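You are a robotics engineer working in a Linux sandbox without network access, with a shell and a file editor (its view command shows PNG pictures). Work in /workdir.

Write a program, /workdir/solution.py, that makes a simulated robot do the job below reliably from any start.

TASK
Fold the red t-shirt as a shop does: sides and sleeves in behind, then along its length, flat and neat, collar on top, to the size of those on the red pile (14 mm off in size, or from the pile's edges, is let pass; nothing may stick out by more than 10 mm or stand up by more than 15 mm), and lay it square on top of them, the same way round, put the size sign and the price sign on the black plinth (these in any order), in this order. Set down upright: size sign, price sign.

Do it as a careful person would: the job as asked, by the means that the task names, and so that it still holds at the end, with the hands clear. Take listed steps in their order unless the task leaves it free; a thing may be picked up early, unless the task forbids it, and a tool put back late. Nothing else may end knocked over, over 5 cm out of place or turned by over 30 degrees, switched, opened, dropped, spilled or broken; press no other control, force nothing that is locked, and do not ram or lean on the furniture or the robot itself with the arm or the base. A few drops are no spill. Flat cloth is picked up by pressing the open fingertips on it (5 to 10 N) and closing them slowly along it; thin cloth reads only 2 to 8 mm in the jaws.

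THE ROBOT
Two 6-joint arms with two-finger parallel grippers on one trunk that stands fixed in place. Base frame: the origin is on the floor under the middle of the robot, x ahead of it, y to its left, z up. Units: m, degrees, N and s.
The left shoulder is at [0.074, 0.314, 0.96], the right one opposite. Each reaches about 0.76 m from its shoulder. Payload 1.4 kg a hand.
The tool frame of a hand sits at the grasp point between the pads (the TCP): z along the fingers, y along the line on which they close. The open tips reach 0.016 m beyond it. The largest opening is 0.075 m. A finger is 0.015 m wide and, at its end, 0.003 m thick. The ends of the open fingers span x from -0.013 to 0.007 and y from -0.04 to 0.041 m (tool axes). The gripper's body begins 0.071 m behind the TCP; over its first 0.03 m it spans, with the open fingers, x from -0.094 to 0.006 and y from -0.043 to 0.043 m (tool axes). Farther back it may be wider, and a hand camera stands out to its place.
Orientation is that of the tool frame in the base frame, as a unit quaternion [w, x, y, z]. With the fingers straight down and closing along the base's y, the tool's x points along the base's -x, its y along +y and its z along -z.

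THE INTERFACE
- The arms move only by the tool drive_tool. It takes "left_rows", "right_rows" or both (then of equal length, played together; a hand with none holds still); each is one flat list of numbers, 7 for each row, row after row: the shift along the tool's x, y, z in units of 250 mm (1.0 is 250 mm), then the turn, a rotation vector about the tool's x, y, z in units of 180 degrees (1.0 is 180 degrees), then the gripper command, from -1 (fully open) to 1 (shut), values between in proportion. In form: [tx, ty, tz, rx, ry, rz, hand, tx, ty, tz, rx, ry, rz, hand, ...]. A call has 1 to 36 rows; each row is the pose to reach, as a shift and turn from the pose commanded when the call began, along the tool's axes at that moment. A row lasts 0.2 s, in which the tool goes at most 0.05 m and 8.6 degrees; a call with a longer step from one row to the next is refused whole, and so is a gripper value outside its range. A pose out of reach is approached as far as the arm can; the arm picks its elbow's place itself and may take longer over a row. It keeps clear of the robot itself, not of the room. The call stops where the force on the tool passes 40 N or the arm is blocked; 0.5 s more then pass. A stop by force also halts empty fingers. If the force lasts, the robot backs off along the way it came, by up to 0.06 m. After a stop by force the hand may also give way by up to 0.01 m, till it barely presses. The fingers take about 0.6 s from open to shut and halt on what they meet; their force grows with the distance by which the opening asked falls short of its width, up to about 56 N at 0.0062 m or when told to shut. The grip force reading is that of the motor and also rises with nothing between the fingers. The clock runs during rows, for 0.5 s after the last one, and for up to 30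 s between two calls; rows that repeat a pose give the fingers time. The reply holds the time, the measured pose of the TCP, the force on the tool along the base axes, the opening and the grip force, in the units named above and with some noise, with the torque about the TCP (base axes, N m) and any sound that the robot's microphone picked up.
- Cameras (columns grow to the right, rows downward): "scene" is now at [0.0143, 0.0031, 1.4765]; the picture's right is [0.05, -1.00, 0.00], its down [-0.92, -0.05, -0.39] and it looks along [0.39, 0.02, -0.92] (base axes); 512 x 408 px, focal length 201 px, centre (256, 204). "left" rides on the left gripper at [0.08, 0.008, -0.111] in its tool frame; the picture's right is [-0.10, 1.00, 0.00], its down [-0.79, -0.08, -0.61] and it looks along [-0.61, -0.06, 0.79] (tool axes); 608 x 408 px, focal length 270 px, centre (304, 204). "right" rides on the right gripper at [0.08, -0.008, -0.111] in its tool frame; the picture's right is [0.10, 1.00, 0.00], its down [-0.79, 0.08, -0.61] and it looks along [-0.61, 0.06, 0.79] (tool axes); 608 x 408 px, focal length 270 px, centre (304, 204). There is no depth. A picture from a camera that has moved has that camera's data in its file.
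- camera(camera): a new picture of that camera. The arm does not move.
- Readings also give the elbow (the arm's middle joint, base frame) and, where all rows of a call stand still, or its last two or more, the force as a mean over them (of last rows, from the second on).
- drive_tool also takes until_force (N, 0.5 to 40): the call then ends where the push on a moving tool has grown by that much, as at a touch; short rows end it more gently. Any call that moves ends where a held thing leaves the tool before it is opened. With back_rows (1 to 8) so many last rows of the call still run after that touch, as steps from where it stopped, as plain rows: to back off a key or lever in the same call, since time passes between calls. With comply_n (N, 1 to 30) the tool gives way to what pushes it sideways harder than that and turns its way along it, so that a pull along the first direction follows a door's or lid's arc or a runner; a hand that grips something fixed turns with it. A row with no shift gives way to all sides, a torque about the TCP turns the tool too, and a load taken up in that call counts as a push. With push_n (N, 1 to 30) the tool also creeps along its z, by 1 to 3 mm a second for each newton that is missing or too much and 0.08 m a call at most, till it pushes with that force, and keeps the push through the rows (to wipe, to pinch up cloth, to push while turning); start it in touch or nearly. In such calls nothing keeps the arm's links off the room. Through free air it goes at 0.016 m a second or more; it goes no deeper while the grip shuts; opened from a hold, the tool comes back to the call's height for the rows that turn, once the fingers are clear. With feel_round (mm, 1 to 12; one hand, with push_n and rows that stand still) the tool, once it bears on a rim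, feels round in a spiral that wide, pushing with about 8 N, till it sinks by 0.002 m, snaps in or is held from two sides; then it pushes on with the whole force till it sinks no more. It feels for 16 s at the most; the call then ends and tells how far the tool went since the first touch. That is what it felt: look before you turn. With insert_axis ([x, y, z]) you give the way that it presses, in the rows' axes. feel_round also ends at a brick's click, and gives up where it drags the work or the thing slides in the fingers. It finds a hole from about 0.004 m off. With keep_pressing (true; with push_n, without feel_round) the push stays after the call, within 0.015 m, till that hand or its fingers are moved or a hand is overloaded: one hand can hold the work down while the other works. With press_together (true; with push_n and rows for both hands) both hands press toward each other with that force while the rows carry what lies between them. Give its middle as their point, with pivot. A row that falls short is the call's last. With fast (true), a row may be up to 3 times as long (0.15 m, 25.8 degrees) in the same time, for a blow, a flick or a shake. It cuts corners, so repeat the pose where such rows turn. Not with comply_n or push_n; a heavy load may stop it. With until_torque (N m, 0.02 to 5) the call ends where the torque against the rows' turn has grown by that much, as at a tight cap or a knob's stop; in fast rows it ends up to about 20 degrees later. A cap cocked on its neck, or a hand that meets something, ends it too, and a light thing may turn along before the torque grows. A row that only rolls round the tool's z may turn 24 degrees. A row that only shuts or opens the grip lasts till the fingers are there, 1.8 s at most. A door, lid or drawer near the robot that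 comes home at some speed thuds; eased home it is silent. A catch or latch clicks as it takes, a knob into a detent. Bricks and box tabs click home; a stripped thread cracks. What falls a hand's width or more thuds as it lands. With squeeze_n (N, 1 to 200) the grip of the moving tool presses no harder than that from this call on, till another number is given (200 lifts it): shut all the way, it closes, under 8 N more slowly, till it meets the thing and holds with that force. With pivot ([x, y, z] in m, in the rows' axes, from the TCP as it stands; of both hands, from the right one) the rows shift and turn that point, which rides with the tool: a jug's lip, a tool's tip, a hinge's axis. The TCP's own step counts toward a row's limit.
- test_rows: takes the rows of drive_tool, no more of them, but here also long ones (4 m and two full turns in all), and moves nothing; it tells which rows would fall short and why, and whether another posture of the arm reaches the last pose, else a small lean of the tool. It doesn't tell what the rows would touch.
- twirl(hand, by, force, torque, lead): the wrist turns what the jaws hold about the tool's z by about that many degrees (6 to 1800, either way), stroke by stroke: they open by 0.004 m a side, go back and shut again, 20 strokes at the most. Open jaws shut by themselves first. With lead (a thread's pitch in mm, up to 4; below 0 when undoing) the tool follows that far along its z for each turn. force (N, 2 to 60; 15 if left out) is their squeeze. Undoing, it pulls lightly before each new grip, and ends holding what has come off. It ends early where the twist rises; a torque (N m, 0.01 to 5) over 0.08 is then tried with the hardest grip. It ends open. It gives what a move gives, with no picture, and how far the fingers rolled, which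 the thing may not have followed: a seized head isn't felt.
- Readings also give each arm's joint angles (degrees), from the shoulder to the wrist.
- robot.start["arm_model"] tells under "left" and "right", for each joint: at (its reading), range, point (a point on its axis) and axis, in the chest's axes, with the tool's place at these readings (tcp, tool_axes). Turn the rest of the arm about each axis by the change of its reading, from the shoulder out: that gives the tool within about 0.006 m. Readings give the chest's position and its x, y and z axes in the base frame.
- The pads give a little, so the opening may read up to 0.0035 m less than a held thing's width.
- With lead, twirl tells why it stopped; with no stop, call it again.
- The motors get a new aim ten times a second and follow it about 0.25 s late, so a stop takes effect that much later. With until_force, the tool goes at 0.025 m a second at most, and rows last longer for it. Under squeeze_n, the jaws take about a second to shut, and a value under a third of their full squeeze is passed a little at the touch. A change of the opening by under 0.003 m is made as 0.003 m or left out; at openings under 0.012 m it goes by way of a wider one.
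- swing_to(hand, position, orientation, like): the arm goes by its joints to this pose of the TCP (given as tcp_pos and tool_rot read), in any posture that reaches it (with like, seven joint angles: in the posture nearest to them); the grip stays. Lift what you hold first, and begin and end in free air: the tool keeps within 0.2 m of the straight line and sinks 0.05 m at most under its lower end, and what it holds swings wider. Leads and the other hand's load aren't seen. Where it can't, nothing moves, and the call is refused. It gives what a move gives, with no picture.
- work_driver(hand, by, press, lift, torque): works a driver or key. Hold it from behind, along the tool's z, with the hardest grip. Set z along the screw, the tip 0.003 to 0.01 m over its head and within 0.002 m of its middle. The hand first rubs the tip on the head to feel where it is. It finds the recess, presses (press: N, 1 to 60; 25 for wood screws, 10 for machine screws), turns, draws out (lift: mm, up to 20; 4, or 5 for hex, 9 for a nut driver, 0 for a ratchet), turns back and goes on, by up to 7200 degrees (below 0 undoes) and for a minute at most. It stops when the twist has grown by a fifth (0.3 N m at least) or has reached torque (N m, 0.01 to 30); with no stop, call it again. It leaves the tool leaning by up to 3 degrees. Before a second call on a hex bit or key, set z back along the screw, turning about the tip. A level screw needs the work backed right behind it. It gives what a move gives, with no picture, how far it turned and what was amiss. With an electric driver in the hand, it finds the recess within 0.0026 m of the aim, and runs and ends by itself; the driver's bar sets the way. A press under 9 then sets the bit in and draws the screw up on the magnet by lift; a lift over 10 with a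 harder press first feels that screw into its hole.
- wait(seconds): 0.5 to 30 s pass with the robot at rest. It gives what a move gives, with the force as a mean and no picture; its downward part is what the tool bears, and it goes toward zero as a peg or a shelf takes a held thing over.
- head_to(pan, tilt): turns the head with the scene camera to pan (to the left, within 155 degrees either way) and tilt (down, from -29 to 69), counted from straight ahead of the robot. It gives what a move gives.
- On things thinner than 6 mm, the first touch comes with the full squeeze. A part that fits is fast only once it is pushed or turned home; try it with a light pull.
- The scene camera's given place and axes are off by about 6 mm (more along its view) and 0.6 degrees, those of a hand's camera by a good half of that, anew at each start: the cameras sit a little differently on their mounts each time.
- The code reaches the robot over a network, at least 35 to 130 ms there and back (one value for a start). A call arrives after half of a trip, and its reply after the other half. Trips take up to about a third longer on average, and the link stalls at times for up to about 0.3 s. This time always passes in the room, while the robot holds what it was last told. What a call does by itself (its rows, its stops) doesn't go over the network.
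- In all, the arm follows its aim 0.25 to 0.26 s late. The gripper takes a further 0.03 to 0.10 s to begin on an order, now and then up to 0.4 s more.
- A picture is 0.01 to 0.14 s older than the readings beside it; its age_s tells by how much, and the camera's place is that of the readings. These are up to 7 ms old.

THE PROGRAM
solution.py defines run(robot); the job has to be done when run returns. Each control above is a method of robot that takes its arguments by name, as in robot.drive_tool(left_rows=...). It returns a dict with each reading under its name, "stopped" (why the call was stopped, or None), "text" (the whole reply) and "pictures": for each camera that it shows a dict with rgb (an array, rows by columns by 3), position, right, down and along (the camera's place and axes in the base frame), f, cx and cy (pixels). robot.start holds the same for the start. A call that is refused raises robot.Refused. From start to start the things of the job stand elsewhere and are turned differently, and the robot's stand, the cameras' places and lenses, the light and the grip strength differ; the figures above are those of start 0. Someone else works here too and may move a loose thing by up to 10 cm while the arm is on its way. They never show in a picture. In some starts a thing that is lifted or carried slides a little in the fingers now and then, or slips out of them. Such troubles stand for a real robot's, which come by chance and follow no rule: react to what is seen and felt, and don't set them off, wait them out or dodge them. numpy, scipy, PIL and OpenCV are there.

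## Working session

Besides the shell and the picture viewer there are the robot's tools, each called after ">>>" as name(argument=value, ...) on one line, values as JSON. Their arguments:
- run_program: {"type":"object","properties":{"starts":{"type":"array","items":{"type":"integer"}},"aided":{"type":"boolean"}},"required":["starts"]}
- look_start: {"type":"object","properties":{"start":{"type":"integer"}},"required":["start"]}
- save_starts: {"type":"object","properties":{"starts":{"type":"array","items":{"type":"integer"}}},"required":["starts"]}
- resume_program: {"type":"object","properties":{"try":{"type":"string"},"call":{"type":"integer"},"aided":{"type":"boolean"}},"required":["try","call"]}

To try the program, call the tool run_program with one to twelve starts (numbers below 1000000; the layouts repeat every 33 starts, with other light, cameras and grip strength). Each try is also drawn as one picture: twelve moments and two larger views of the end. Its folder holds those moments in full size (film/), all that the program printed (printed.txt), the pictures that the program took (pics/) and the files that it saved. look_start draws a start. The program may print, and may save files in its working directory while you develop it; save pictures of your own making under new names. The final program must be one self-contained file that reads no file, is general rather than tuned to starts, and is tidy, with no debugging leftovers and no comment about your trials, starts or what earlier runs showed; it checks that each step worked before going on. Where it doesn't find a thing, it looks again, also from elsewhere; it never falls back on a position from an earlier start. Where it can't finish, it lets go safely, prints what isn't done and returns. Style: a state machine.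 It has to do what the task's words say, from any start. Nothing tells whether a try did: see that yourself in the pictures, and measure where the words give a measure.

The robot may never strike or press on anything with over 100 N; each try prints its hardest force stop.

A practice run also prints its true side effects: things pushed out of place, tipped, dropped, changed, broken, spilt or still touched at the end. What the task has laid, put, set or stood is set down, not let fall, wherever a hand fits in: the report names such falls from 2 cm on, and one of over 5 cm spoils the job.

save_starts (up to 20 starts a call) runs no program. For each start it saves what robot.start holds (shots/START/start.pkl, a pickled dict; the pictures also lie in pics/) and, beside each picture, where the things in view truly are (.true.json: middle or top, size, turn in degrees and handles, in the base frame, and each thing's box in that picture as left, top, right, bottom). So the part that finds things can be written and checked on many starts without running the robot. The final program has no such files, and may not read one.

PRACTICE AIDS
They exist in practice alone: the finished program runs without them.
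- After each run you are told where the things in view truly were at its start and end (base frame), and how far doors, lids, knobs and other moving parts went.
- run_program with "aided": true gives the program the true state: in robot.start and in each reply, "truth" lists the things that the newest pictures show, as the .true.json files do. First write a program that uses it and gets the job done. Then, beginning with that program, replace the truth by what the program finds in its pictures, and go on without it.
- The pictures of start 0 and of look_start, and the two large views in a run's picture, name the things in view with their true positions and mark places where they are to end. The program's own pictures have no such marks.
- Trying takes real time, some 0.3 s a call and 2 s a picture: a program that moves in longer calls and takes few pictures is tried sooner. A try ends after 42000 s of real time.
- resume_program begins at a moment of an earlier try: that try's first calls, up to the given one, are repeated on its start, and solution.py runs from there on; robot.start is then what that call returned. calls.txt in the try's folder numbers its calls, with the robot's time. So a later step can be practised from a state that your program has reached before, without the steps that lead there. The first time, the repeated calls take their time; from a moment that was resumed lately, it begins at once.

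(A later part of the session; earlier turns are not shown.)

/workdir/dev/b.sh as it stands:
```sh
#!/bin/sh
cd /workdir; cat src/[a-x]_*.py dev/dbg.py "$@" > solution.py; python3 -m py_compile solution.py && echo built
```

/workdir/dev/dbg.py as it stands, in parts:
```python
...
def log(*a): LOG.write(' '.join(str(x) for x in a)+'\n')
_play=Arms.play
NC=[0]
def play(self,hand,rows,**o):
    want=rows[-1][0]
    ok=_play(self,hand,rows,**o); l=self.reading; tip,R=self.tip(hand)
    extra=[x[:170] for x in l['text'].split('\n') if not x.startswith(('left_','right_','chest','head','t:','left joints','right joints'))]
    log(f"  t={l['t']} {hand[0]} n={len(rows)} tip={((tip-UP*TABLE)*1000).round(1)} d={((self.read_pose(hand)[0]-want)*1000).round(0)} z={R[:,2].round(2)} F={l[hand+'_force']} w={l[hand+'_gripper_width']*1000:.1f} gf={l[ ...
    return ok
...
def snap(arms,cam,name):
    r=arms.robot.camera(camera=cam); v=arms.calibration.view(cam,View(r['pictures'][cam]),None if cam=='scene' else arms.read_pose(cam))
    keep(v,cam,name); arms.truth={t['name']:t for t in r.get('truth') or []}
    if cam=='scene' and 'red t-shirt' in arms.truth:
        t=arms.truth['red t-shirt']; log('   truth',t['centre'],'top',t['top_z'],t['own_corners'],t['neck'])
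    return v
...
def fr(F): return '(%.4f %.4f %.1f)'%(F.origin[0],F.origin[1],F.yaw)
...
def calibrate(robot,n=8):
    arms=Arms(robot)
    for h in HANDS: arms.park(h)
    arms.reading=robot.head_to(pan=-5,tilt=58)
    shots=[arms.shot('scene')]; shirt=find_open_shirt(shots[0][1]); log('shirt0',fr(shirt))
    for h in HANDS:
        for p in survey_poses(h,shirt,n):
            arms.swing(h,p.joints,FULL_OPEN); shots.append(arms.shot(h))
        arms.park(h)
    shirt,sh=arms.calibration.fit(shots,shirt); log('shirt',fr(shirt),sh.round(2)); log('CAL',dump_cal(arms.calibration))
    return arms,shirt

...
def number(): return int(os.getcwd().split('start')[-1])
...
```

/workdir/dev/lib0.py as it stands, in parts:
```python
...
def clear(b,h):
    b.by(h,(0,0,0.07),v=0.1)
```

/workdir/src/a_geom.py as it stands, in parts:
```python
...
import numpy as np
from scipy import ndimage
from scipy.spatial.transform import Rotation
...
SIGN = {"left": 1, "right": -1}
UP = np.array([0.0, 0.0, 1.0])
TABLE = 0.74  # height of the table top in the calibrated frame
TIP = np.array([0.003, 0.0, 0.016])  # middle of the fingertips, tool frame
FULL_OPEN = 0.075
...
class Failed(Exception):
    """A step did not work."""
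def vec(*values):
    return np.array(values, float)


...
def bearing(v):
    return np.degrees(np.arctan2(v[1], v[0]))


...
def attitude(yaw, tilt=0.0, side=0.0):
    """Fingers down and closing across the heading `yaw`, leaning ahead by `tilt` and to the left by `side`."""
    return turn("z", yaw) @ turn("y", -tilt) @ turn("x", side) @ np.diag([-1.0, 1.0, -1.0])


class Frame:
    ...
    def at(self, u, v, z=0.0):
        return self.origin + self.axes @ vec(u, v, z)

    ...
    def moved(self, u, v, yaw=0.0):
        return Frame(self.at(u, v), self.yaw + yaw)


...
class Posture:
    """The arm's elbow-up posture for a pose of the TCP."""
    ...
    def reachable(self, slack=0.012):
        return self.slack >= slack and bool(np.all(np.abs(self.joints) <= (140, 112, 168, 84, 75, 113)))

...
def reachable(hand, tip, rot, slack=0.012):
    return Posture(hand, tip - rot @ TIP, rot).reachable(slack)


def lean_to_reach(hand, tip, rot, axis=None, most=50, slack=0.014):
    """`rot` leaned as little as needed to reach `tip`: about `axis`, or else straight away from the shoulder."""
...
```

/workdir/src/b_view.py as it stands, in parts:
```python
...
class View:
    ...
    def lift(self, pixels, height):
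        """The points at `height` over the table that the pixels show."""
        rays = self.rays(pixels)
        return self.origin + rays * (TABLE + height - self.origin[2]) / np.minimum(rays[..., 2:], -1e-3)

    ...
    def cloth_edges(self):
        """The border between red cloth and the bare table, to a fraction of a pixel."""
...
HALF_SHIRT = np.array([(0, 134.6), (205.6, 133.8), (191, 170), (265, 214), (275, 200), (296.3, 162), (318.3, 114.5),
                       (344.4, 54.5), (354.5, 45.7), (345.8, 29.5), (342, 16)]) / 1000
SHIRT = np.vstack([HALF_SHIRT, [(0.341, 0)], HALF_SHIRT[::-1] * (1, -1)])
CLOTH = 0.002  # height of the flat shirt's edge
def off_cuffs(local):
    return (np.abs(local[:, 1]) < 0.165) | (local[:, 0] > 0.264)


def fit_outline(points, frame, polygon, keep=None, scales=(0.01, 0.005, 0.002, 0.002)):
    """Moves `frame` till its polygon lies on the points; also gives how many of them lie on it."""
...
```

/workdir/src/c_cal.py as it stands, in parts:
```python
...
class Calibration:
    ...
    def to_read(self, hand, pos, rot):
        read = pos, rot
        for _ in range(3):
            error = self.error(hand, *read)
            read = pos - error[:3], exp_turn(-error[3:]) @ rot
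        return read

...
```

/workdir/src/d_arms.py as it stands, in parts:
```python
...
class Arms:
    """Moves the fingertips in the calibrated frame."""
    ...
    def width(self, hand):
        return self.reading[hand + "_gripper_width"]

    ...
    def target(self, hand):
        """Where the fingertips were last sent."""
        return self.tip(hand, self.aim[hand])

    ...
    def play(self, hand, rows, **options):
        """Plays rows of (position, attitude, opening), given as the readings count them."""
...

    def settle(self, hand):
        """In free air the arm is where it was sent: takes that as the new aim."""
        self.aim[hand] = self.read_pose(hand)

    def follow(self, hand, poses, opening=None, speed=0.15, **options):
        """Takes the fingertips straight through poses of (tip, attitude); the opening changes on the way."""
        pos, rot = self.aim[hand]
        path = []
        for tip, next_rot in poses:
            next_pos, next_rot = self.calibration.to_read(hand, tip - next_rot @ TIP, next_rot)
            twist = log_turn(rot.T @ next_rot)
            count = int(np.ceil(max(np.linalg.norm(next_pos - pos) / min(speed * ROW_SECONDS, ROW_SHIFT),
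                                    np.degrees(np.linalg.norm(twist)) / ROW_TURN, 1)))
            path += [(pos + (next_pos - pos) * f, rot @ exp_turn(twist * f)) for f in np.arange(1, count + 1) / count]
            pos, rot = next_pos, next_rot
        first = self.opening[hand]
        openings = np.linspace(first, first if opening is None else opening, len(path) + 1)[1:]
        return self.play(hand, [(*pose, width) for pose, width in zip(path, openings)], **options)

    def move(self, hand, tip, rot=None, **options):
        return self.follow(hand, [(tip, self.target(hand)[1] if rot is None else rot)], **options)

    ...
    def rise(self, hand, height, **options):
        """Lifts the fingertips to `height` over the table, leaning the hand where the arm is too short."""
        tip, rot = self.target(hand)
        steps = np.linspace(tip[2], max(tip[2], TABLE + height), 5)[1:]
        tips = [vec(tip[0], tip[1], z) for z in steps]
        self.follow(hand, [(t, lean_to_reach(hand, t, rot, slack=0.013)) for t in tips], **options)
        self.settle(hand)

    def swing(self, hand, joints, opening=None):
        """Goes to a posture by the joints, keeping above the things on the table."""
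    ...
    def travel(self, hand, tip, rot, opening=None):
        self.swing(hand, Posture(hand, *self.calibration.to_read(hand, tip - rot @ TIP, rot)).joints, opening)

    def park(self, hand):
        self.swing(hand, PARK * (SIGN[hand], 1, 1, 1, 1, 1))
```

```bash
cd /workdir; python3 - <<'EOF'
p='src/d_arms.py'; t=open(p).read()
old=t[t.index("    def settle"):t.index("    def follow")]
t=t.replace(old,'')
t=t.replace("        self.settle(hand)\n","")
t=t.replace('''        self.swing(hand, Posture(hand, *self.calibration.to_read(hand, tip - rot @ TIP, rot)).joints, opening)
''','''        posture = Posture(hand, *self.calibration.to_read(hand, tip - rot @ TIP, rot))
        if not posture.reachable(0.005):
            raise Failed(f"the {hand} hand can't reach {np.round(tip, 2)}")
        self.swing(hand, posture.joints, opening)
''')
open(p,'w').write(t)
p='dev/dbg.py'; t=open(p).read()
t=t.replace('''    ok=_play(self,hand,rows,**o); l=self.reading; tip,R=self.tip(hand)
    extra=[x[:170] for x in l['text'].split('\\n')''','''    TEXT.clear(); ok=_play(self,hand,rows,**o); l=self.reading; tip,R=self.tip(hand)
    extra=[x[:250] for x in '\\n'.join(TEXT).split('\\n') if x''').replace("if x if not","if x and not")
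t=t.replace("NC=[0]\n","NC=[0]; TEXT=[]\n"+'''class Spy:
    def __init__(s,r): s.r=r
    def __getattr__(s,k):
        f=getattr(s.r,k)
        if k in('start','Refused'): return f
        def g(**kw):
            NC[0]+=1; r=f(**kw)
            if k=='drive_tool': TEXT.append(r['text'])
            return r
        return g
_init=Arms.__init__
def init(self,robot): _init(self,Spy(robot))
Arms.__init__=init
''').replace('''log(f"  t={l['t']}''','''log(f"  #{NC[0]} t={l['t']}''').replace("arms.reading=robot.head_to","arms.reading=arms.robot.head_to")
t+='''
def profile(arms,shirt,name,cam='scene',v=None):
    v=v or snap(arms,cam,name); l=shirt.local(v.lift(v.cloth_edges(),0.005)); out=[]
    for s in (1,-1):
        row=[]
        for u in (0.02,0.07,0.12,0.17,0.22,0.27,0.31):
            m=(np.abs(l[:,0]-u)<0.012)&(l[:,1]*s>0.04)&(l[:,1]*s<0.16)
            row.append(np.median(l[m,1]*s)*1000 if m.sum()>2 else np.nan)
        out.append(row)
    out=np.array(out); f=lambda r:' '.join('%4.0f'%x for x in r)
    log('  PROF %-14s'%name,'L',f(out[0]),'| R',f(out[1]),'| W',f(out.sum(0)))
def look(self,cam): return snap(self,cam,'look')
Arms.look=look
'''
open(p,'w').write(t)
EOF
cat > src/e_fold.py <<'EOF'

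# ---------------------------------------------------------------- folding

WIDTH, LENGTH = 0.163, 0.178
CUFF_LOW, CUFF_TOP = HALF_SHIRT[2], HALF_SHIRT[3]
CUFF_SLANT = bearing(CUFF_TOP - CUFF_LOW)
PINCH_OPENING = 0.03
HOLDS = 0.001  # the jaws read more than this with cloth between them
FOLD_EDGE = 0.005  # height of a fold's outermost line


def strip_outline(width):
    half = np.vstack([[(0, width / 2), (np.interp(width / 2, (0.0545, 0.1145), (0.3444, 0.3183)), width / 2)],
                      HALF_SHIRT[7:]])
    return np.vstack([half, [(0.341, 0)], half[::-1] * (1, -1)])


def fit_line(along, across):
    """Slope and offset of the line through most of the points, and the scatter of them all about it."""
    if len(along) < 8:
        raise Failed("an edge of the t-shirt is hidden")
    slope, offset = stats.siegelslopes(across, along)
    return slope, offset, np.percentile(np.abs(across - slope * along - offset), 85)


def side_line(local, sign, span=(0.012, 0.15)):
    on_side = (local[:, 0] > span[0]) & (local[:, 0] < span[1]) & (np.abs(sign * local[:, 1] - 0.1) < 0.06)
    return fit_line(local[on_side, 0], sign * local[on_side, 1])


def least_tilt(hand, tip, yaw, slack=0.016):
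    for tilt in range(48):
        if reachable(hand, tip, attitude(yaw, tilt), slack):
            return tilt
    raise Failed(f"the {hand} hand can't reach {np.round(tip, 2)}")


def pinch(arms, hand, edge, inward, rot, opening=PINCH_OPENING, depth=0.007):
    """Sets one fingertip on the cloth and one beside its edge, and draws the outer one to the inner one."""
    middle = edge + inward * (opening / 2 - 0.004)
    arms.travel(hand, middle + 0.05 * UP, rot, opening)
    arms.move(hand, middle + 0.008 * UP, rot, speed=0.08)
    arms.move(hand, middle - depth * UP, rot, speed=0.03)
    pos, axes = arms.aim[hand]
    arms.play(hand, [(pos + inward * opening / 2 * min(1.2 * shut, 1), axes, opening * (1 - shut))
                     for shut in (0.18, 0.36, 0.54, 0.7, 1, 1)])
    return arms.width(hand) > HOLDS


def fold_side(arms, shirt, hand, width, arc=0.55, bow=0.015, first=(-0.008, 0.014), sweep=0.012, eyaw=-CUFF_SLANT):
    """Folds the hand's side over by its sleeve, till the shirt is `width` wide."""
    sign = SIGN[hand]
    cuff = shirt.at(*(CUFF_LOW + 0.3 * (CUFF_TOP - CUFF_LOW)) * (1, sign))
    yaw = shirt.yaw + sign * CUFF_SLANT
    rot = attitude(yaw, least_tilt(hand, cuff + 0.05 * UP, yaw))
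    if not pinch(arms, hand, cuff, -sign * rot[:, 1], rot):
        raise Failed("pinch")

    def unmoved(local):
        own = sign * local[:, 1]
        return ((local[:, 0] < 0.004) | ((own > 0.12) & (local[:, 0] < 0.15))
                | ((own < 0.05) & (local[:, 0] > 0.33) & (own > -0.05))
                | ((own < 0.05) & off_cuffs(local) & (width > 0.2)))

    view = arms.look("scene")
    shirt = fit_outline(view.lift(view.cloth_edges(), CLOTH), shirt, SHIRT, unmoved, (0.005, 0.002, 0.002))[0]
    u, v = shirt.local(arms.tip(hand)[0]) * (1, sign)
    radius = v - WIDTH / 2
    goal = vec(u + first[0], WIDTH / 2 - radius + first[1])
    poses, tilt = [], least_tilt(hand, cuff, yaw)
    for share in np.linspace(0, 1, 13)[1:]:
        over, up = (1 - np.cos(np.pi * share)) / 2, np.sin(np.pi * share)
        tip = shirt.at(u + (goal[0] - u) * share - bow * up, sign * (v + (goal[1] - v) * over),
                       arc * radius * up + 0.018 * share)
        yaw = shirt.yaw + sign * (CUFF_SLANT + (eyaw - CUFF_SLANT) * over)
        tilt = max(tilt, least_tilt(hand, tip, yaw, 0.016 + 0.012 * share))
        poses.append((tip, attitude(yaw, tilt)))
    arms.follow(hand, poses, speed=0.1)
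    rot = poses[-1][1]

    for _ in range(4):
        view = arms.look("scene")
        local = shirt.local(view.lift(view.cloth_edges(), FOLD_EDGE))
        own, other = side_line(local, sign), side_line(local, -sign)
        slope, surplus = own[0] + other[0] - 0.01, own[1] + other[1] + 0.25 * (own[0] + other[0]) - width
        profile(arms, shirt, 'held', v=view); log('   slope %.3f surplus %.1f scatter %.1f' % (slope, surplus * 1000, own[2] * 1000), (shirt.local(arms.tip(hand)[0]) * (1, sign) - (u, WIDTH / 2 - radius)) * 1000)
        if own[2] > 0.004:
            raise Failed("the side did not turn over down to the hem")
        step = vec(np.clip(-0.14 * slope, -0.004, 0.012), np.clip(-1.5 * surplus, -0.025, 0))
        if np.abs(step).max() < 0.003:
            break
        tip = arms.target(hand)[0] + shirt.axes @ vec(step[0], sign * step[1], 0)
        rot = lean_to_reach(hand, tip, rot, rot[:, 1])
        arms.move(hand, tip, rot, speed=0.04)
    smooth_out(arms, hand, -sign * rot[:, 1], sweep, 0.06)
    return shirt


def smooth_out(arms, hand, direction, height, stroke):
    """Lets go and brushes on over the cloth, which lays the pinched edge flat."""
    tip, rot = arms.target(hand)
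    tip = tip + UP * (TABLE + height - arms.tip(hand)[0][2])
    arms.move(hand, tip, rot, opening=PINCH_OPENING)
    for _ in range(2):
        tip = tip + UP * np.clip(TABLE + height - arms.tip(hand)[0][2], -0.004, 0.004) + direction * stroke / 2
        arms.move(hand, tip, lean_to_reach(hand, tip, rot), speed=0.06)
    arms.rise(hand, 0.09)
EOF
sed -i 's/^from scipy import ndimage/from scipy import ndimage, stats/' src/a_geom.py
cat > dev/e7.py <<'EOF'

def find_strip(arms,guess,keep=None):
    v=arms.look('scene'); pts=v.lift(v.cloth_edges(),FOLD_EDGE)
    f,n=fit_outline(pts,guess,strip_outline(WIDTH),keep); log('strip',fr(f),n,len(pts)); return f,v

def overview(arms,F,name,u=0.17):
    tip=F.at(u-0.02,0.03,0.16); rot=attitude(F.yaw-25,least_tilt('left',tip,F.yaw-25)+2)
    arms.travel('left',tip,rot,FULL_OPEN); snap(arms,'left',name)

def fold_length(arms,strip,arc=0.6,pull=0.22,zpull=0.02,opening=0.03,zend=0.03,sweep=0.02,speed=0.1,arc1=None):
    log('LEN',{k:v for k,v in locals().items() if isinstance(v,(float,int,str,tuple))})
    hand='right'; yaw=strip.yaw+90; rot=attitude(yaw,0); ahead=strip.axes[:,0]
    if not pinch(arms,hand,strip.at(0,0),ahead,rot,opening): raise Failed('hem pinch')
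    snap(arms,hand,'hem')
    u0=0.021+(opening-0.03)*0.8
    tip=arms.tip(hand)[0]; log(' g',strip.local(tip)); u0=strip.local(tip)[0]
    back=max(tip[0]-pull,0)
    arms.follow(hand,[(strip.at(u0-min(back,0.02),0,0.012),rot),(strip.at(u0-back,0,zpull),rot)],speed=0.08)
    strip,v=find_strip(arms,strip.moved(-back,0),lambda l:l[:,0]>0.15)
    uf=0.178; R=uf-u0; here=strip.local(arms.tip(hand)[0]); log(' here',here)
    goal=uf+R-0.03; poses=[]
    for sh in np.linspace(0,1,17)[1:]:
        over,up=(1-np.cos(np.pi*sh))/2,np.sin(np.pi*sh)
        a=arc if arc1 is None else arc1+(arc-arc1)*min(1,sh*1.5)
        tip=strip.at(here[0]+(goal-here[0])*over,here[1]*(1-over),a*R*up+zpull*(1-sh)+zend*sh)
        poses.append((tip,lean_to_reach(hand,tip,attitude(strip.yaw+90,0),slack=0.016)))
    arms.follow(hand,poses[:8],speed=speed); snap(arms,'scene','mid'); snap(arms,'left','mid')
    arms.follow(hand,poses[8:],speed=speed); snap(arms,'left','end')
    rot=poses[-1][1]
    for _ in range(3):
        v=arms.look('scene'); l=strip.local(v.lift(v.cloth_edges(),0.008))
        m=(np.abs(l[:,1])<0.06)&(np.abs(l[:,0]-0.16)<0.06)
        sl,off,sc=fit_line(l[m,1],l[m,0]); log('   fold at %.1f slope %.3f scatter %.1f'%(off*1000,sl,sc*1000),strip.local(arms.tip(hand)[0]))
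        step=vec(np.clip(1.7*(0.172-off),0,0.04),0)
        if step[0]<0.003: break
        tip=arms.target(hand)[0]+strip.axes@vec(*step,0); rot=lean_to_reach(hand,tip,rot); arms.move(hand,tip,rot,speed=0.05)
    smooth_out(arms,hand,strip.axes[:,0],sweep,0.05)
    arms.park(hand); profile(arms,strip,'folded')
    return strip

SV=[dict(),dict(arc=0.45),dict(bow=0.025),dict(first=(-0.012,0.02))]
VAR=[dict(),dict(arc=0.35),dict(arc=0.9),dict(arc=0.6,arc1=1.0),
     dict(arc=0.35,arc1=0.9),dict(opening=0.04),dict(zpull=0.06,arc=0.5),dict(speed=0.22),
     dict(arc=0.2,zend=0.035),dict(zend=0.045,sweep=0.03),dict(pull=0.26,arc=0.4),dict(arc=0.75,sweep=0.016)]
def run(robot):
    k=number()//33
    arms,shirt=calibrate(robot)
    try:
        for hand,w,sw in (('left',WIDTH/2+0.1346,0.012),('right',WIDTH,0.015)):
            shirt=fold_side(arms,shirt,hand,w,sweep=sw,**SV[k%4]); arms.park(hand); profile(arms,shirt,hand+'done')
        strip,v=find_strip(arms,shirt)
        overview(arms,strip,'strip')
        tip=vec(0.42,0.21,TABLE+0.12); arms.travel('left',tip,attitude(-90,30))
        strip=fold_length(arms,strip,**VAR[k%12])
        snap(arms,'left','side')
        overview(arms,strip,'folded',0.26); arms.park('left')
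    except Exception as e:
        import traceback; log(traceback.format_exc())
EOF
dev/b.sh dev/e7.py
```

```text
built
```

>>> run_program(starts=[16,49,82,115,148,181,214,247,280,313,346,379], aided=true)

```text
start 16: the program ran to its end; ended at 162 s after 98 calls; force stops 0; side effects: none; picture: runs/011_start16/film.png
truly, at the start (base frame, m): red t-shirt middle [0.521, 0.005, 0.742], its own corners (two of the hem, then the upper outer ends) [[0.341, -0.134, 0.742], [0.336, 0.136, 0.745], [0.604, 0.216, 0.743], [0.613, -0.202, 0.743]], the middle of its top edge [0.681, 0.008, 0.742], 100% lying open; size sign middle [0.439, 0.212, 0.761], turned 163.0 degrees; black plinth top [0.415, -0.34, 0.755], turned -90.0 degrees; price sign middle [0.411, 0.391, 0.761], turned -156.0 degrees
truly, at the end (base frame, m): red t-shirt middle [0.449, 0.004, 0.754], its own corners (two of the hem, then the upper outer ends) [[0.503, 0.004, 0.768], [0.508, 0.037, 0.769], [0.5, -0.002, 0.746], [0.469, 0.039, 0.758]], the middle of its top edge [0.548, 0.005, 0.742], 29% lying open; size sign middle [0.439, 0.212, 0.761], turned 163.0 degrees; black plinth top [0.415, -0.34, 0.755], turned -90.0 degrees; price sign middle [0.411, 0.391, 0.761], turned -156.0 degrees

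start 49: the program ran to its end; ended at 164 s after 105 calls; force stops 0; side effects: none; picture: runs/011_start49/film.png
truly, at the start (base frame, m): red t-shirt middle [0.521, 0.005, 0.742], its own corners (two of the hem, then the upper outer ends) [[0.341, -0.134, 0.742], [0.336, 0.136, 0.745], [0.604, 0.216, 0.743], [0.613, -0.202, 0.743]], the middle of its top edge [0.681, 0.008, 0.742], 100% lying open; size sign middle [0.439, 0.212, 0.761], turned 163.0 degrees; black plinth top [0.415, -0.34, 0.755], turned -90.0 degrees; price sign middle [0.411, 0.391, 0.761], turned -156.0 degrees
truly, at the end (base frame, m): red t-shirt middle [0.448, 0.007, 0.753], its own corners (two of the hem, then the upper outer ends) [[0.494, 0.012, 0.766], [0.491, 0.028, 0.779], [0.498, 0.002, 0.745], [0.472, 0.037, 0.76]], the middle of its top edge [0.549, 0.005, 0.742], 30% lying open; size sign middle [0.439, 0.212, 0.761], turned 163.0 degrees; black plinth top [0.415, -0.34, 0.755], turned -90.0 degrees; price sign middle [0.411, 0.391, 0.761], turned -156.0 degrees

start 82: the program ran to its end; ended at 164 s after 98 calls; force stops 0; side effects: none; picture: runs/011_start82/film.png
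truly, at the start (base frame, m): red t-shirt middle [0.521, 0.005, 0.742], its own corners (two of the hem, then the upper outer ends) [[0.341, -0.133, 0.742], [0.336, 0.136, 0.745], [0.604, 0.216, 0.743], [0.613, -0.202, 0.743]], the middle of its top edge [0.681, 0.008, 0.742], 100% lying open; size sign middle [0.439, 0.212, 0.761], turned 163.0 degrees; black plinth top [0.415, -0.34, 0.755], turned -90.0 degrees; price sign middle [0.41, 0.391, 0.761], turned -156.0 degrees
truly, at the end (base frame, m): red t-shirt middle [0.443, 0.023, 0.754], its own corners (two of the hem, then the upper outer ends) [[0.502, 0.032, 0.77], [0.477, 0.036, 0.771], [0.459, 0.015, 0.746], [0.448, 0.059, 0.763]], the middle of its top edge [0.538, 0.011, 0.742], 27% lying open; size sign middle [0.439, 0.212, 0.761], turned 163.0 degrees; black plinth top [0.415, -0.34, 0.755], turned -90.0 degrees; price sign middle [0.41, 0.391, 0.761], turned -156.0 degrees

start 115: the program ran to its end; ended at 159 s after 100 calls; force stops 0; side effects: none; picture: runs/011_start115/film.png
truly, at the start (base frame, m): red t-shirt middle [0.521, 0.005, 0.742], its own corners (two of the hem, then the upper outer ends) [[0.341, -0.134, 0.742], [0.336, 0.136, 0.745], [0.604, 0.216, 0.743], [0.613, -0.202, 0.743]], the middle of its top edge [0.681, 0.008, 0.742], 100% lying open; size sign middle [0.439, 0.212, 0.761], turned 163.0 degrees; black plinth top [0.415, -0.34, 0.755], turned -90.0 degrees; price sign middle [0.411, 0.391, 0.761], turned -156.0 degrees
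truly, at the end (base frame, m): red t-shirt middle [0.444, 0.014, 0.754], its own corners (two of the hem, then the upper outer ends) [[0.465, 0.01, 0.754], [0.489, 0.009, 0.782], [0.467, 0.02, 0.75], [0.47, 0.033, 0.754]], the middle of its top edge [0.54, 0.009, 0.742], 29% lying open; size sign middle [0.439, 0.212, 0.761], turned 163.0 degrees; black plinth top [0.415, -0.34, 0.755], turned -90.0 degrees; price sign middle [0.411, 0.391, 0.761], turned -156.0 degrees

start 148: the program ran to its end; ended at 172 s after 102 calls; force stops 0; side effects: none; picture: runs/011_start148/film.png
truly, at the start (base frame, m): red t-shirt middle [0.521, 0.005, 0.742], its own corners (two of the hem, then the upper outer ends) [[0.341, -0.134, 0.742], [0.336, 0.136, 0.745], [0.604, 0.216, 0.743], [0.613, -0.202, 0.743]], the middle of its top edge [0.681, 0.008, 0.742], 100% lying open; size sign middle [0.439, 0.212, 0.761], turned 163.0 degrees; black plinth top [0.415, -0.34, 0.755], turned -90.0 degrees; price sign middle [0.411, 0.391, 0.761], turned -156.0 degrees
truly, at the end (base frame, m): red t-shirt middle [0.447, 0.009, 0.755], its own corners (two of the hem, then the upper outer ends) [[0.44, -0.053, 0.758], [0.494, 0.017, 0.781], [0.485, -0.016, 0.746], [0.489, 0.042, 0.753]], the middle of its top edge [0.544, 0.01, 0.742], 29% lying open; size sign middle [0.439, 0.212, 0.761], turned 163.0 degrees; black plinth top [0.415, -0.34, 0.755], turned -90.0 degrees; price sign middle [0.411, 0.391, 0.761], turned -156.0 degrees

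start 181: the program ran to its end; ended at 162 s after 98 calls; force stops 0; side effects: none; picture: runs/011_start181/film.png
truly, at the start (base frame, m): red t-shirt middle [0.521, 0.005, 0.742], its own corners (two of the hem, then the upper outer ends) [[0.341, -0.134, 0.742], [0.336, 0.136, 0.745], [0.604, 0.216, 0.743], [0.613, -0.202, 0.743]], the middle of its top edge [0.681, 0.008, 0.742], 100% lying open; size sign middle [0.439, 0.212, 0.761], turned 163.0 degrees; black plinth top [0.415, -0.34, 0.755], turned -90.0 degrees; price sign middle [0.411, 0.391, 0.761], turned -156.0 degrees
truly, at the end (base frame, m): red t-shirt middle [0.444, 0.007, 0.753], its own corners (two of the hem, then the upper outer ends) [[0.489, 0.013, 0.767], [0.509, 0.032, 0.767], [0.466, -0.029, 0.752], [0.464, 0.039, 0.75]], the middle of its top edge [0.539, 0.004, 0.742], 29% lying open; size sign middle [0.439, 0.212, 0.761], turned 163.0 degrees; black plinth top [0.415, -0.34, 0.755], turned -90.0 degrees; price sign middle [0.411, 0.391, 0.761], turned -156.0 degrees

start 214: the program ran to its end; ended at 169 s after 102 calls; force stops 0; side effects: none; picture: runs/011_start214/film.png
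truly, at the start (base frame, m): red t-shirt middle [0.521, 0.005, 0.742], its own corners (two of the hem, then the upper outer ends) [[0.341, -0.134, 0.742], [0.336, 0.136, 0.745], [0.604, 0.216, 0.743], [0.613, -0.202, 0.743]], the middle of its top edge [0.681, 0.008, 0.742], 100% lying open; size sign middle [0.439, 0.212, 0.761], turned 163.0 degrees; black plinth top [0.415, -0.34, 0.755], turned -90.0 degrees; price sign middle [0.411, 0.391, 0.761], turned -156.0 degrees
truly, at the end (base frame, m): red t-shirt middle [0.432, 0.012, 0.755], its own corners (two of the hem, then the upper outer ends) [[0.44, 0.006, 0.755], [0.512, 0.054, 0.762], [0.452, 0.002, 0.748], [0.469, 0.027, 0.759]], the middle of its top edge [0.53, 0.01, 0.745], 26% lying open; size sign middle [0.439, 0.212, 0.761], turned 163.0 degrees; black plinth top [0.415, -0.34, 0.755], turned -90.0 degrees; price sign middle [0.411, 0.391, 0.761], turned -156.0 degrees

start 247: the program ran to its end; ended at 166 s after 100 calls; force stops 0; side effects: none; picture: runs/011_start247/film.png
truly, at the start (base frame, m): red t-shirt middle [0.521, 0.005, 0.742], its own corners (two of the hem, then the upper outer ends) [[0.341, -0.133, 0.742], [0.336, 0.136, 0.745], [0.604, 0.216, 0.743], [0.613, -0.202, 0.743]], the middle of its top edge [0.681, 0.008, 0.742], 100% lying open; size sign middle [0.439, 0.212, 0.761], turned 163.0 degrees; black plinth top [0.415, -0.34, 0.755], turned -90.0 degrees; price sign middle [0.41, 0.391, 0.761], turned -156.0 degrees
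truly, at the end (base frame, m): red t-shirt middle [0.466, 0.014, 0.754], its own corners (two of the hem, then the upper outer ends) [[0.519, 0.021, 0.763], [0.515, 0.059, 0.75], [0.5, 0.009, 0.751], [0.473, -0.006, 0.764]], the middle of its top edge [0.56, 0.012, 0.742], 29% lying open; size sign middle [0.439, 0.212, 0.761], turned 163.0 degrees; black plinth top [0.415, -0.34, 0.755], turned -90.0 degrees; price sign middle [0.41, 0.391, 0.761], turned -156.0 degrees

start 280: the program ran to its end; ended at 166 s after 98 calls; force stops 0; side effects: none; picture: runs/011_start280/film.png
truly, at the start (base frame, m): red t-shirt middle [0.521, 0.005, 0.742], its own corners (two of the hem, then the upper outer ends) [[0.341, -0.134, 0.742], [0.336, 0.136, 0.745], [0.604, 0.216, 0.743], [0.613, -0.202, 0.743]], the middle of its top edge [0.681, 0.008, 0.742], 100% lying open; size sign middle [0.439, 0.212, 0.761], turned 163.0 degrees; black plinth top [0.415, -0.34, 0.755], turned -90.0 degrees; price sign middle [0.411, 0.391, 0.761], turned -156.0 degrees
truly, at the end (base frame, m): red t-shirt middle [0.448, 0.009, 0.754], its own corners (two of the hem, then the upper outer ends) [[0.453, -0.071, 0.75], [0.448, 0.086, 0.742], [0.497, -0.006, 0.747], [0.468, 0.045, 0.766]], the middle of its top edge [0.548, 0.009, 0.742], 31% lying open; size sign middle [0.439, 0.212, 0.761], turned 163.0 degrees; black plinth top [0.415, -0.34, 0.755], turned -90.0 degrees; price sign middle [0.411, 0.391, 0.761], turned -156.0 degrees

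start 313: the program ran to its end; ended at 169 s after 101 calls; force stops 0; side effects: none; picture: runs/011_start313/film.png
truly, at the start (base frame, m): red t-shirt middle [0.521, 0.005, 0.742], its own corners (two of the hem, then the upper outer ends) [[0.341, -0.134, 0.742], [0.336, 0.136, 0.745], [0.604, 0.216, 0.743], [0.613, -0.202, 0.743]], the middle of its top edge [0.681, 0.008, 0.742], 100% lying open; size sign middle [0.439, 0.212, 0.761], turned 163.0 degrees; black plinth top [0.415, -0.34, 0.755], turned -90.0 degrees; price sign middle [0.411, 0.391, 0.761], turned -156.0 degrees
truly, at the end (base frame, m): red t-shirt middle [0.45, 0.008, 0.753], its own corners (two of the hem, then the upper outer ends) [[0.491, 0.025, 0.767], [0.498, 0.03, 0.751], [0.478, -0.03, 0.748], [0.473, 0.04, 0.749]], the middle of its top edge [0.547, 0.006, 0.742], 30% lying open; size sign middle [0.439, 0.212, 0.761], turned 163.0 degrees; black plinth top [0.415, -0.34, 0.755], turned -90.0 degrees; price sign middle [0.411, 0.391, 0.761], turned -156.0 degrees

start 346: the program ran to its end; ended at 161 s after 100 calls; force stops 0; side effects: none; picture: runs/011_start346/film.png
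truly, at the start (base frame, m): red t-shirt middle [0.521, 0.005, 0.742], its own corners (two of the hem, then the upper outer ends) [[0.341, -0.134, 0.742], [0.336, 0.136, 0.745], [0.604, 0.216, 0.743], [0.613, -0.202, 0.743]], the middle of its top edge [0.681, 0.008, 0.742], 100% lying open; size sign middle [0.439, 0.212, 0.761], turned 163.0 degrees; black plinth top [0.415, -0.34, 0.755], turned -90.0 degrees; price sign middle [0.411, 0.391, 0.761], turned -156.0 degrees
truly, at the end (base frame, m): red t-shirt middle [0.506, 0.009, 0.754], its own corners (two of the hem, then the upper outer ends) [[0.564, 0.011, 0.766], [0.533, 0.035, 0.756], [0.552, -0.005, 0.745], [0.544, 0.04, 0.752]], the middle of its top edge [0.603, 0.007, 0.742], 28% lying open; size sign middle [0.439, 0.212, 0.761], turned 163.0 degrees; black plinth top [0.415, -0.34, 0.755], turned -90.0 degrees; price sign middle [0.411, 0.391, 0.761], turned -156.0 degrees

start 379: the program ran to its end; ended at 168 s after 108 calls; force stops 0; side effects: none; picture: runs/011_start379/film.png
truly, at the start (base frame, m): red t-shirt middle [0.521, 0.005, 0.742], its own corners (two of the hem, then the upper outer ends) [[0.341, -0.134, 0.742], [0.336, 0.136, 0.745], [0.604, 0.216, 0.743], [0.613, -0.202, 0.743]], the middle of its top edge [0.681, 0.008, 0.742], 100% lying open; size sign middle [0.439, 0.212, 0.761], turned 163.0 degrees; black plinth top [0.415, -0.34, 0.755], turned -90.0 degrees; price sign middle [0.411, 0.391, 0.761], turned -156.0 degrees
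truly, at the end (base frame, m): red t-shirt middle [0.448, 0.016, 0.753], its own corners (two of the hem, then the upper outer ends) [[0.493, -0.024, 0.755], [0.507, 0.064, 0.754], [0.476, -0.015, 0.751], [0.469, 0.048, 0.751]], the middle of its top edge [0.543, 0.018, 0.742], 31% lying open; size sign middle [0.439, 0.212, 0.761], turned 163.0 degrees; black plinth top [0.415, -0.34, 0.755], turned -90.0 degrees; price sign middle [0.411, 0.391, 0.761], turned -156.0 degrees
```

```bash
cd /workdir; F=""; for s in 16 49 82 115 148 181 214 247 280 313 346 379; do F="$F runs/011_start$s/v*folded_s.png"; echo "== $s $(grep '^LEN ' runs/011_start$s/log.txt | cut -c4-)"; grep -E "PROF .*(done|folded)|slope|NOTOK|Error|Failed" runs/011_start$s/log.txt | cut -c1-250; done; python3 dev/ortho.py 6 0.30,0.65,-0.2,0.2,0.75,0.0013 $F
```

```text
== 16  {'arc': 0.6, 'pull': 0.22, 'zpull': 0.02, 'opening': 0.03, 'zend': 0.03, 'sweep': 0.02, 'speed': 0.1}
   slope -0.132 surplus -7.2 scatter 1.0 [-8.1345 14.708 ]
   slope -0.069 surplus -8.7 scatter 0.8 [ 3.4897 13.5007]
   slope -0.003 surplus -8.3 scatter 0.3 [12.6147 14.2965]
  PROF leftdone       L   75   77   77   77   76   73   74 | R  134  134  134  134  nan  nan  121 | W  209  210  211  210  nan  nan  195
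   slope -0.069 surplus -7.2 scatter 0.9 [-8.7762 16.3304]
   slope 0.002 surplus -2.0 scatter 0.4 [ 1.7089 15.015 ]
  PROF rightdone      L   76   77   78   78   75   73   74 | R   83   82   82   81   78   79   77 | W  159  159  160  158  153  151  151
   fold at 173.0 slope 0.024 scatter 2.0 [ 0.3027 -0.0015]
  PROF folded         L  nan  nan  nan   60   86   79   82 | R  nan  nan  nan   58   74   78   78 | W  nan  nan  nan  118  160  157  159
== 49  {'arc': 0.35, 'pull': 0.22, 'zpull': 0.02, 'opening': 0.03, 'zend': 0.03, 'sweep': 0.02, 'speed': 0.1}
   slope -0.110 surplus -2.1 scatter 1.1 [-8.3795 14.8035]
   slope -0.072 surplus -8.6 scatter 0.9 [ 3.5444 13.8934]
   slope 0.025 surplus -4.3 scatter 0.9 [13.6575 14.5887]
   slope 0.046 surplus 0.9 scatter 0.8 [10.6617 15.4002]
  PROF leftdone       L   73   74   76   79   78   77   79 | R  133  134  133  134  nan  nan  119 | W  206  208  209  212  nan  nan  198
   slope -0.068 surplus -6.1 scatter 0.8 [-8.1061 14.4803]
   slope -0.027 surplus -5.9 scatter 1.3 [ 0.1888 13.9806]
   slope 0.029 surplus 1.5 scatter 0.6 [ 4.7008 14.4015]
   slope 0.019 surplus 0.3 scatter 0.8 [ 0.1797 13.4978]
  PROF rightdone      L   74   77   79   81   80   78   81 | R   85   83   81   81   76   75   71 | W  159  160  160  162  156  154  152
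   fold at 170.7 slope -0.022 scatter 1.7 [0.3029 0.0004]
  PROF folded         L  nan  nan  nan   61   87   80   84 | R  nan  nan  nan   57   73   75   72 | W  nan  nan  nan  118  161  155  156
== 82  {'arc': 0.9, 'pull': 0.22, 'zpull': 0.02, 'opening': 0.03, 'zend': 0.03, 'sweep': 0.02, 'speed': 0.1}
   slope -0.133 surplus -5.8 scatter 0.8 [-8.2423 14.4491]
   slope -0.098 surplus -10.9 scatter 0.8 [ 3.3944 14.4677]
   slope 0.013 surplus -6.7 scatter 0.6 [15.4582 13.7693]
  PROF leftdone       L   73   74   75   75   73   70   74 | R  134  134  135  134  nan  nan  121 | W  207  208  209  209  nan  nan  196
   slope -0.076 surplus -13.4 scatter 0.7 [-7.6778 14.5608]
   slope -0.016 surplus -9.7 scatter 0.6 [ 1.7622 13.5119]
  PROF rightdone      L   82   86   90   92   88   89   78 | R   83   81   74   68   59   51   43 | W  165  167  164  160  146  140  121
   fold at 177.3 slope -0.014 scatter 1.3 [0.304  0.0018]
  PROF folded         L  nan  nan  nan   68  100   87   80 | R  nan  nan  nan   50   67   69   58 | W  nan  nan  nan  118  166  156  138
== 115  {'arc': 0.6, 'pull': 0.22, 'zpull': 0.02, 'opening': 0.03, 'zend': 0.03, 'sweep': 0.02, 'speed': 0.1, 'arc1': 1.0}
   slope -0.158 surplus -3.0 scatter 0.7 [-11.3857  21.5955]
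   slope -0.062 surplus -0.5 scatter 0.8 [ 0.7156 20.0243]
   slope -0.013 surplus -1.7 scatter 1.1 [ 8.2112 20.3594]
  PROF leftdone       L   83   83   82   82   83   80   80 | R  134  134  134  134  nan  nan  122 | W  217  216  216  216  nan  nan  203
   slope -0.125 surplus -2.9 scatter 0.7 [-12.0014  20.4681]
   slope -0.098 surplus -6.5 scatter 1.0 [-0.564  20.4591]
   slope -0.001 surplus -1.1 scatter 0.6 [11.8908 20.5242]
  PROF rightdone      L   85   86   86   86   85   86   80 | R   81   82   81   81   77   72   63 | W  166  168  167  167  162  158  143
   fold at 171.7 slope 0.007 scatter 1.3 [ 0.3015 -0.0003]
  PROF folded         L  nan  nan  nan   66   84   82   77 | R  nan  nan  nan   58   79   78   73 | W  nan  nan  nan  124  163  161  150
== 148  {'arc': 0.35, 'pull': 0.22, 'zpull': 0.02, 'opening': 0.03, 'zend': 0.03, 'sweep': 0.02, 'speed': 0.1, 'arc1': 0.9}
   slope -0.126 surplus -6.6 scatter 0.9 [-7.0394 14.8307]
   slope -0.032 surplus -4.6 scatter 0.6 [ 3.8978 13.581 ]
   slope 0.001 surplus -1.8 scatter 0.5 [ 8.3124 13.0753]
  PROF leftdone       L   82   82   80   81   77   70   73 | R  133  133  133  134  nan  nan  123 | W  215  215  214  214  nan  nan  196
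   slope -0.115 surplus -11.5 scatter 0.6 [-8.2676 15.4821]
   slope -0.041 surplus -6.4 scatter 0.6 [ 4.027  15.6208]
   slope -0.014 surplus -10.4 scatter 0.4 [ 9.9087 15.4121]
  PROF rightdone      L   82   81   81   81   77   72   73 | R   73   73   74   73   73   72   77 | W  155  155  154  154  150  143  150
   fold at 165.6 slope 0.089 scatter 5.8 [ 0.3013 -0.0011]
   fold at 173.1 slope 0.122 scatter 9.9 [ 0.3121 -0.0014]
  PROF folded         L  nan  nan  nan   62   93   80   78 | R  nan  nan  nan   51   64   78   76 | W  nan  nan  nan  112  157  158  154
== 181  {'arc': 0.6, 'pull': 0.22, 'zpull': 0.02, 'opening': 0.04, 'zend': 0.03, 'sweep': 0.02, 'speed': 0.1}
   slope -0.121 surplus -4.3 scatter 1.1 [-8.0202 14.8201]
   slope -0.034 surplus -3.5 scatter 0.5 [ 4.185  14.4331]
   slope 0.007 surplus 0.2 scatter 0.5 [ 8.2218 13.6341]
  PROF leftdone       L   83   82   82   82   81   81   80 | R  134  134  134  134  nan  nan  123 | W  216  216  216  215  nan  nan  203
   slope -0.090 surplus -6.0 scatter 0.7 [-8.7169 15.2955]
   slope -0.015 surplus -0.3 scatter 0.5 [ 3.3528 14.8639]
  PROF rightdone      L   83   82   82   82   82   81   79 | R   84   83   81   80   75   72   71 | W  167  165  164  162  157  153  150
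   fold at 175.5 slope 0.003 scatter 1.5 [ 0.294  -0.0003]
  PROF folded         L  nan  nan  nan   59   82   83   82 | R  nan  nan  nan   57   79   74   71 | W  nan  nan  nan  116  161  157  153
== 214  {'arc': 0.5, 'pull': 0.22, 'zpull': 0.06, 'opening': 0.03, 'zend': 0.03, 'sweep': 0.02, 'speed': 0.1}
   slope -0.146 surplus -9.1 scatter 0.8 [-9.3251 13.9071]
   slope -0.051 surplus -7.3 scatter 0.6 [ 2.9378 13.0696]
   slope -0.003 surplus -2.8 scatter 0.6 [ 9.4924 13.4837]
  PROF leftdone       L   82   80   77   69   62   54   53 | R  133  134  134  134  nan  nan  121 | W  215  214  211  203  nan  nan  174
   slope -0.167 surplus -16.9 scatter 0.7 [-9.2358 15.1276]
   slope -0.086 surplus -12.9 scatter 0.4 [ 2.6931 14.71  ]
   slope -0.041 surplus -15.2 scatter 0.6 [15.0716 14.8048]
   slope 0.002 surplus -12.0 scatter 0.9 [20.0629 15.6612]
  PROF rightdone      L   82   82   81   77   73   69   75 | R   73   73   72   71   68   64   65 | W  155  155  153  147  140  133  140
   fold at 174.7 slope 0.047 scatter 12.3 [ 0.3033 -0.0008]
  PROF folded         L  nan  nan  nan   63   95   93   77 | R  nan  nan  nan   51   59   61   66 | W  nan  nan  nan  114  154  153  142
== 247  {'arc': 0.6, 'pull': 0.22, 'zpull': 0.02, 'opening': 0.03, 'zend': 0.03, 'sweep': 0.02, 'speed': 0.22}
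   slope -0.168 surplus -5.3 scatter 0.9 [-12.2464  19.7727]
   slope -0.098 surplus -4.1 scatter 0.7 [-1.9496 19.4575]
   slope 0.015 surplus 0.7 scatter 0.5 [10.7555 19.8704]
  PROF leftdone       L   81   81   81   81   79   75   78 | R  134  133  133  134  nan  nan  123 | W  215  214  214  215  nan  nan  201
   slope -0.103 surplus -4.4 scatter 1.0 [-10.8829  20.1667]
   slope -0.051 surplus -4.8 scatter 0.5 [-0.2393 19.6841]
   slope 0.018 surplus 1.8 scatter 0.7 [ 5.9684 20.2675]
  PROF rightdone      L   82   82   81   82   80   77   74 | R   84   83   81   81   76   74   72 | W  166  165  163  162  156  151  146
   fold at 175.7 slope -0.003 scatter 3.0 [0.3025 0.0002]
  PROF folded         L  nan  nan  nan  nan   84   86   88 | R  nan  nan  nan  nan   76   75   77 | W  nan  nan  nan  nan  159  162  165
== 280  {'arc': 0.2, 'pull': 0.22, 'zpull': 0.02, 'opening': 0.03, 'zend': 0.035, 'sweep': 0.02, 'speed': 0.1}
   slope -0.109 surplus -3.2 scatter 0.8 [-7.9416 15.0305]
   slope -0.089 surplus -10.7 scatter 0.8 [ 3.1495 14.7959]
   slope 0.014 surplus -7.9 scatter 0.7 [15.0211 13.7459]
  PROF leftdone       L   73   74   76   78   78   75   76 | R  133  133  133  133  nan  nan  123 | W  206  207  209  211  nan  nan  199
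   slope -0.067 surplus -9.7 scatter 0.9 [-7.237  15.6921]
   slope 0.008 surplus -3.2 scatter 0.7 [ 1.0455 14.5044]
  PROF rightdone      L   73   74   76   79   78   75   75 | R   86   83   82   80   76   75   71 | W  159  157  158  159  154  151  146
   fold at 172.6 slope 0.114 scatter 5.5 [ 0.3031 -0.0015]
  PROF folded         L  nan  nan  nan   62   87  103   83 | R  nan  nan  nan   54   70   95   69 | W  nan  nan  nan  116  157  198  152
== 313  {'arc': 0.6, 'pull': 0.22, 'zpull': 0.02, 'opening': 0.03, 'zend': 0.045, 'sweep': 0.03, 'speed': 0.1}
   slope -0.110 surplus -2.8 scatter 0.9 [-7.6135 15.293 ]
   slope -0.054 surplus -5.5 scatter 0.5 [ 3.1074 14.5151]
   slope 0.030 surplus -0.1 scatter 0.7 [11.6758 14.4669]
   slope 0.026 surplus 3.0 scatter 0.6 [ 7.2906 15.1878]
  PROF leftdone       L   77   80   81   81   81   81   80 | R  134  134  134  134  nan  nan  125 | W  211  214  215  215  nan  nan  205
   slope -0.072 surplus -4.5 scatter 0.9 [-8.0264 15.9974]
   slope -0.012 surplus -0.8 scatter 0.5 [ 1.572  15.3583]
  PROF rightdone      L   78   81   81   81   81   80   79 | R   87   84   81   81   76   75   72 | W  165  164  163  162  157  155  151
   fold at 174.4 slope -0.070 scatter 2.1 [ 0.3011 -0.0004]
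  PROF folded         L  nan  nan  nan   59   83   84   81 | R  nan  nan  nan   52   78   76   71 | W  nan  nan  nan  111  161  160  152
== 346  {'arc': 0.4, 'pull': 0.26, 'zpull': 0.02, 'opening': 0.03, 'zend': 0.03, 'sweep': 0.02, 'speed': 0.1}
   slope -0.127 surplus -8.2 scatter 0.7 [-9.0355 14.3376]
   slope -0.037 surplus -5.6 scatter 0.6 [ 3.2011 14.0543]
   slope 0.003 surplus -5.0 scatter 0.3 [ 8.1652 14.2541]
  PROF leftdone       L   82   82   81   80   77   74   76 | R  134  134  134  133  nan  nan  122 | W  216  216  214  213  nan  nan  198
   slope -0.098 surplus -9.5 scatter 0.5 [-10.4002  15.1457]
   slope -0.025 surplus -6.7 scatter 0.4 [ 1.7807 13.9281]
   slope -0.006 surplus -8.2 scatter 0.6 [ 6.5491 14.0354]
  PROF rightdone      L   82   81   82   81   78   75   77 | R   76   76   74   74   72   70   77 | W  158  157  156  155  150  145  154
   fold at 178.2 slope 0.100 scatter 5.2 [ 0.3007 -0.0009]
  PROF folded         L  nan  nan  nan  nan   80   79   79 | R  nan  nan  nan  nan   72   74   73 | W  nan  nan  nan  nan  153  153  152
== 379  {'arc': 0.75, 'pull': 0.22, 'zpull': 0.02, 'opening': 0.03, 'zend': 0.03, 'sweep': 0.016, 'speed': 0.1}
   slope -0.176 surplus -3.6 scatter 0.9 [-13.8933  19.6121]
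   slope -0.094 surplus -1.5 scatter 0.6 [-1.4442 19.2896]
   slope 0.016 surplus 2.4 scatter 0.5 [11.3826 19.6113]
   slope 0.026 surplus 2.9 scatter 0.6 [10.1885 16.4553]
  PROF leftdone       L   80   82   82   82   83   82   78 | R  134  134  134  134  nan  nan  126 | W  214  216  216  215  nan  nan  204
   slope -0.116 surplus -2.7 scatter 0.8 [-12.5753  20.953 ]
   slope -0.063 surplus -4.9 scatter 0.6 [-0.7413 19.3405]
   slope 0.028 surplus 3.7 scatter 0.8 [ 8.3976 19.1346]
   slope 0.025 surplus 3.9 scatter 1.0 [ 4.2743 14.4892]
  PROF rightdone      L   81   82   83   82   83   82   79 | R   83   82   82   81   77   77   75 | W  164  164  164  163  160  159  153
   fold at 170.1 slope 0.030 scatter 1.9 [0.3026 0.0006]
   fold at 170.6 slope 0.028 scatter 1.7 [0.3058 0.0002]
  PROF folded         L  nan  nan  nan   62   88   91   87 | R  nan  nan  nan   60   79   78   77 | W  nan  nan  nan  123  166  169  165
```

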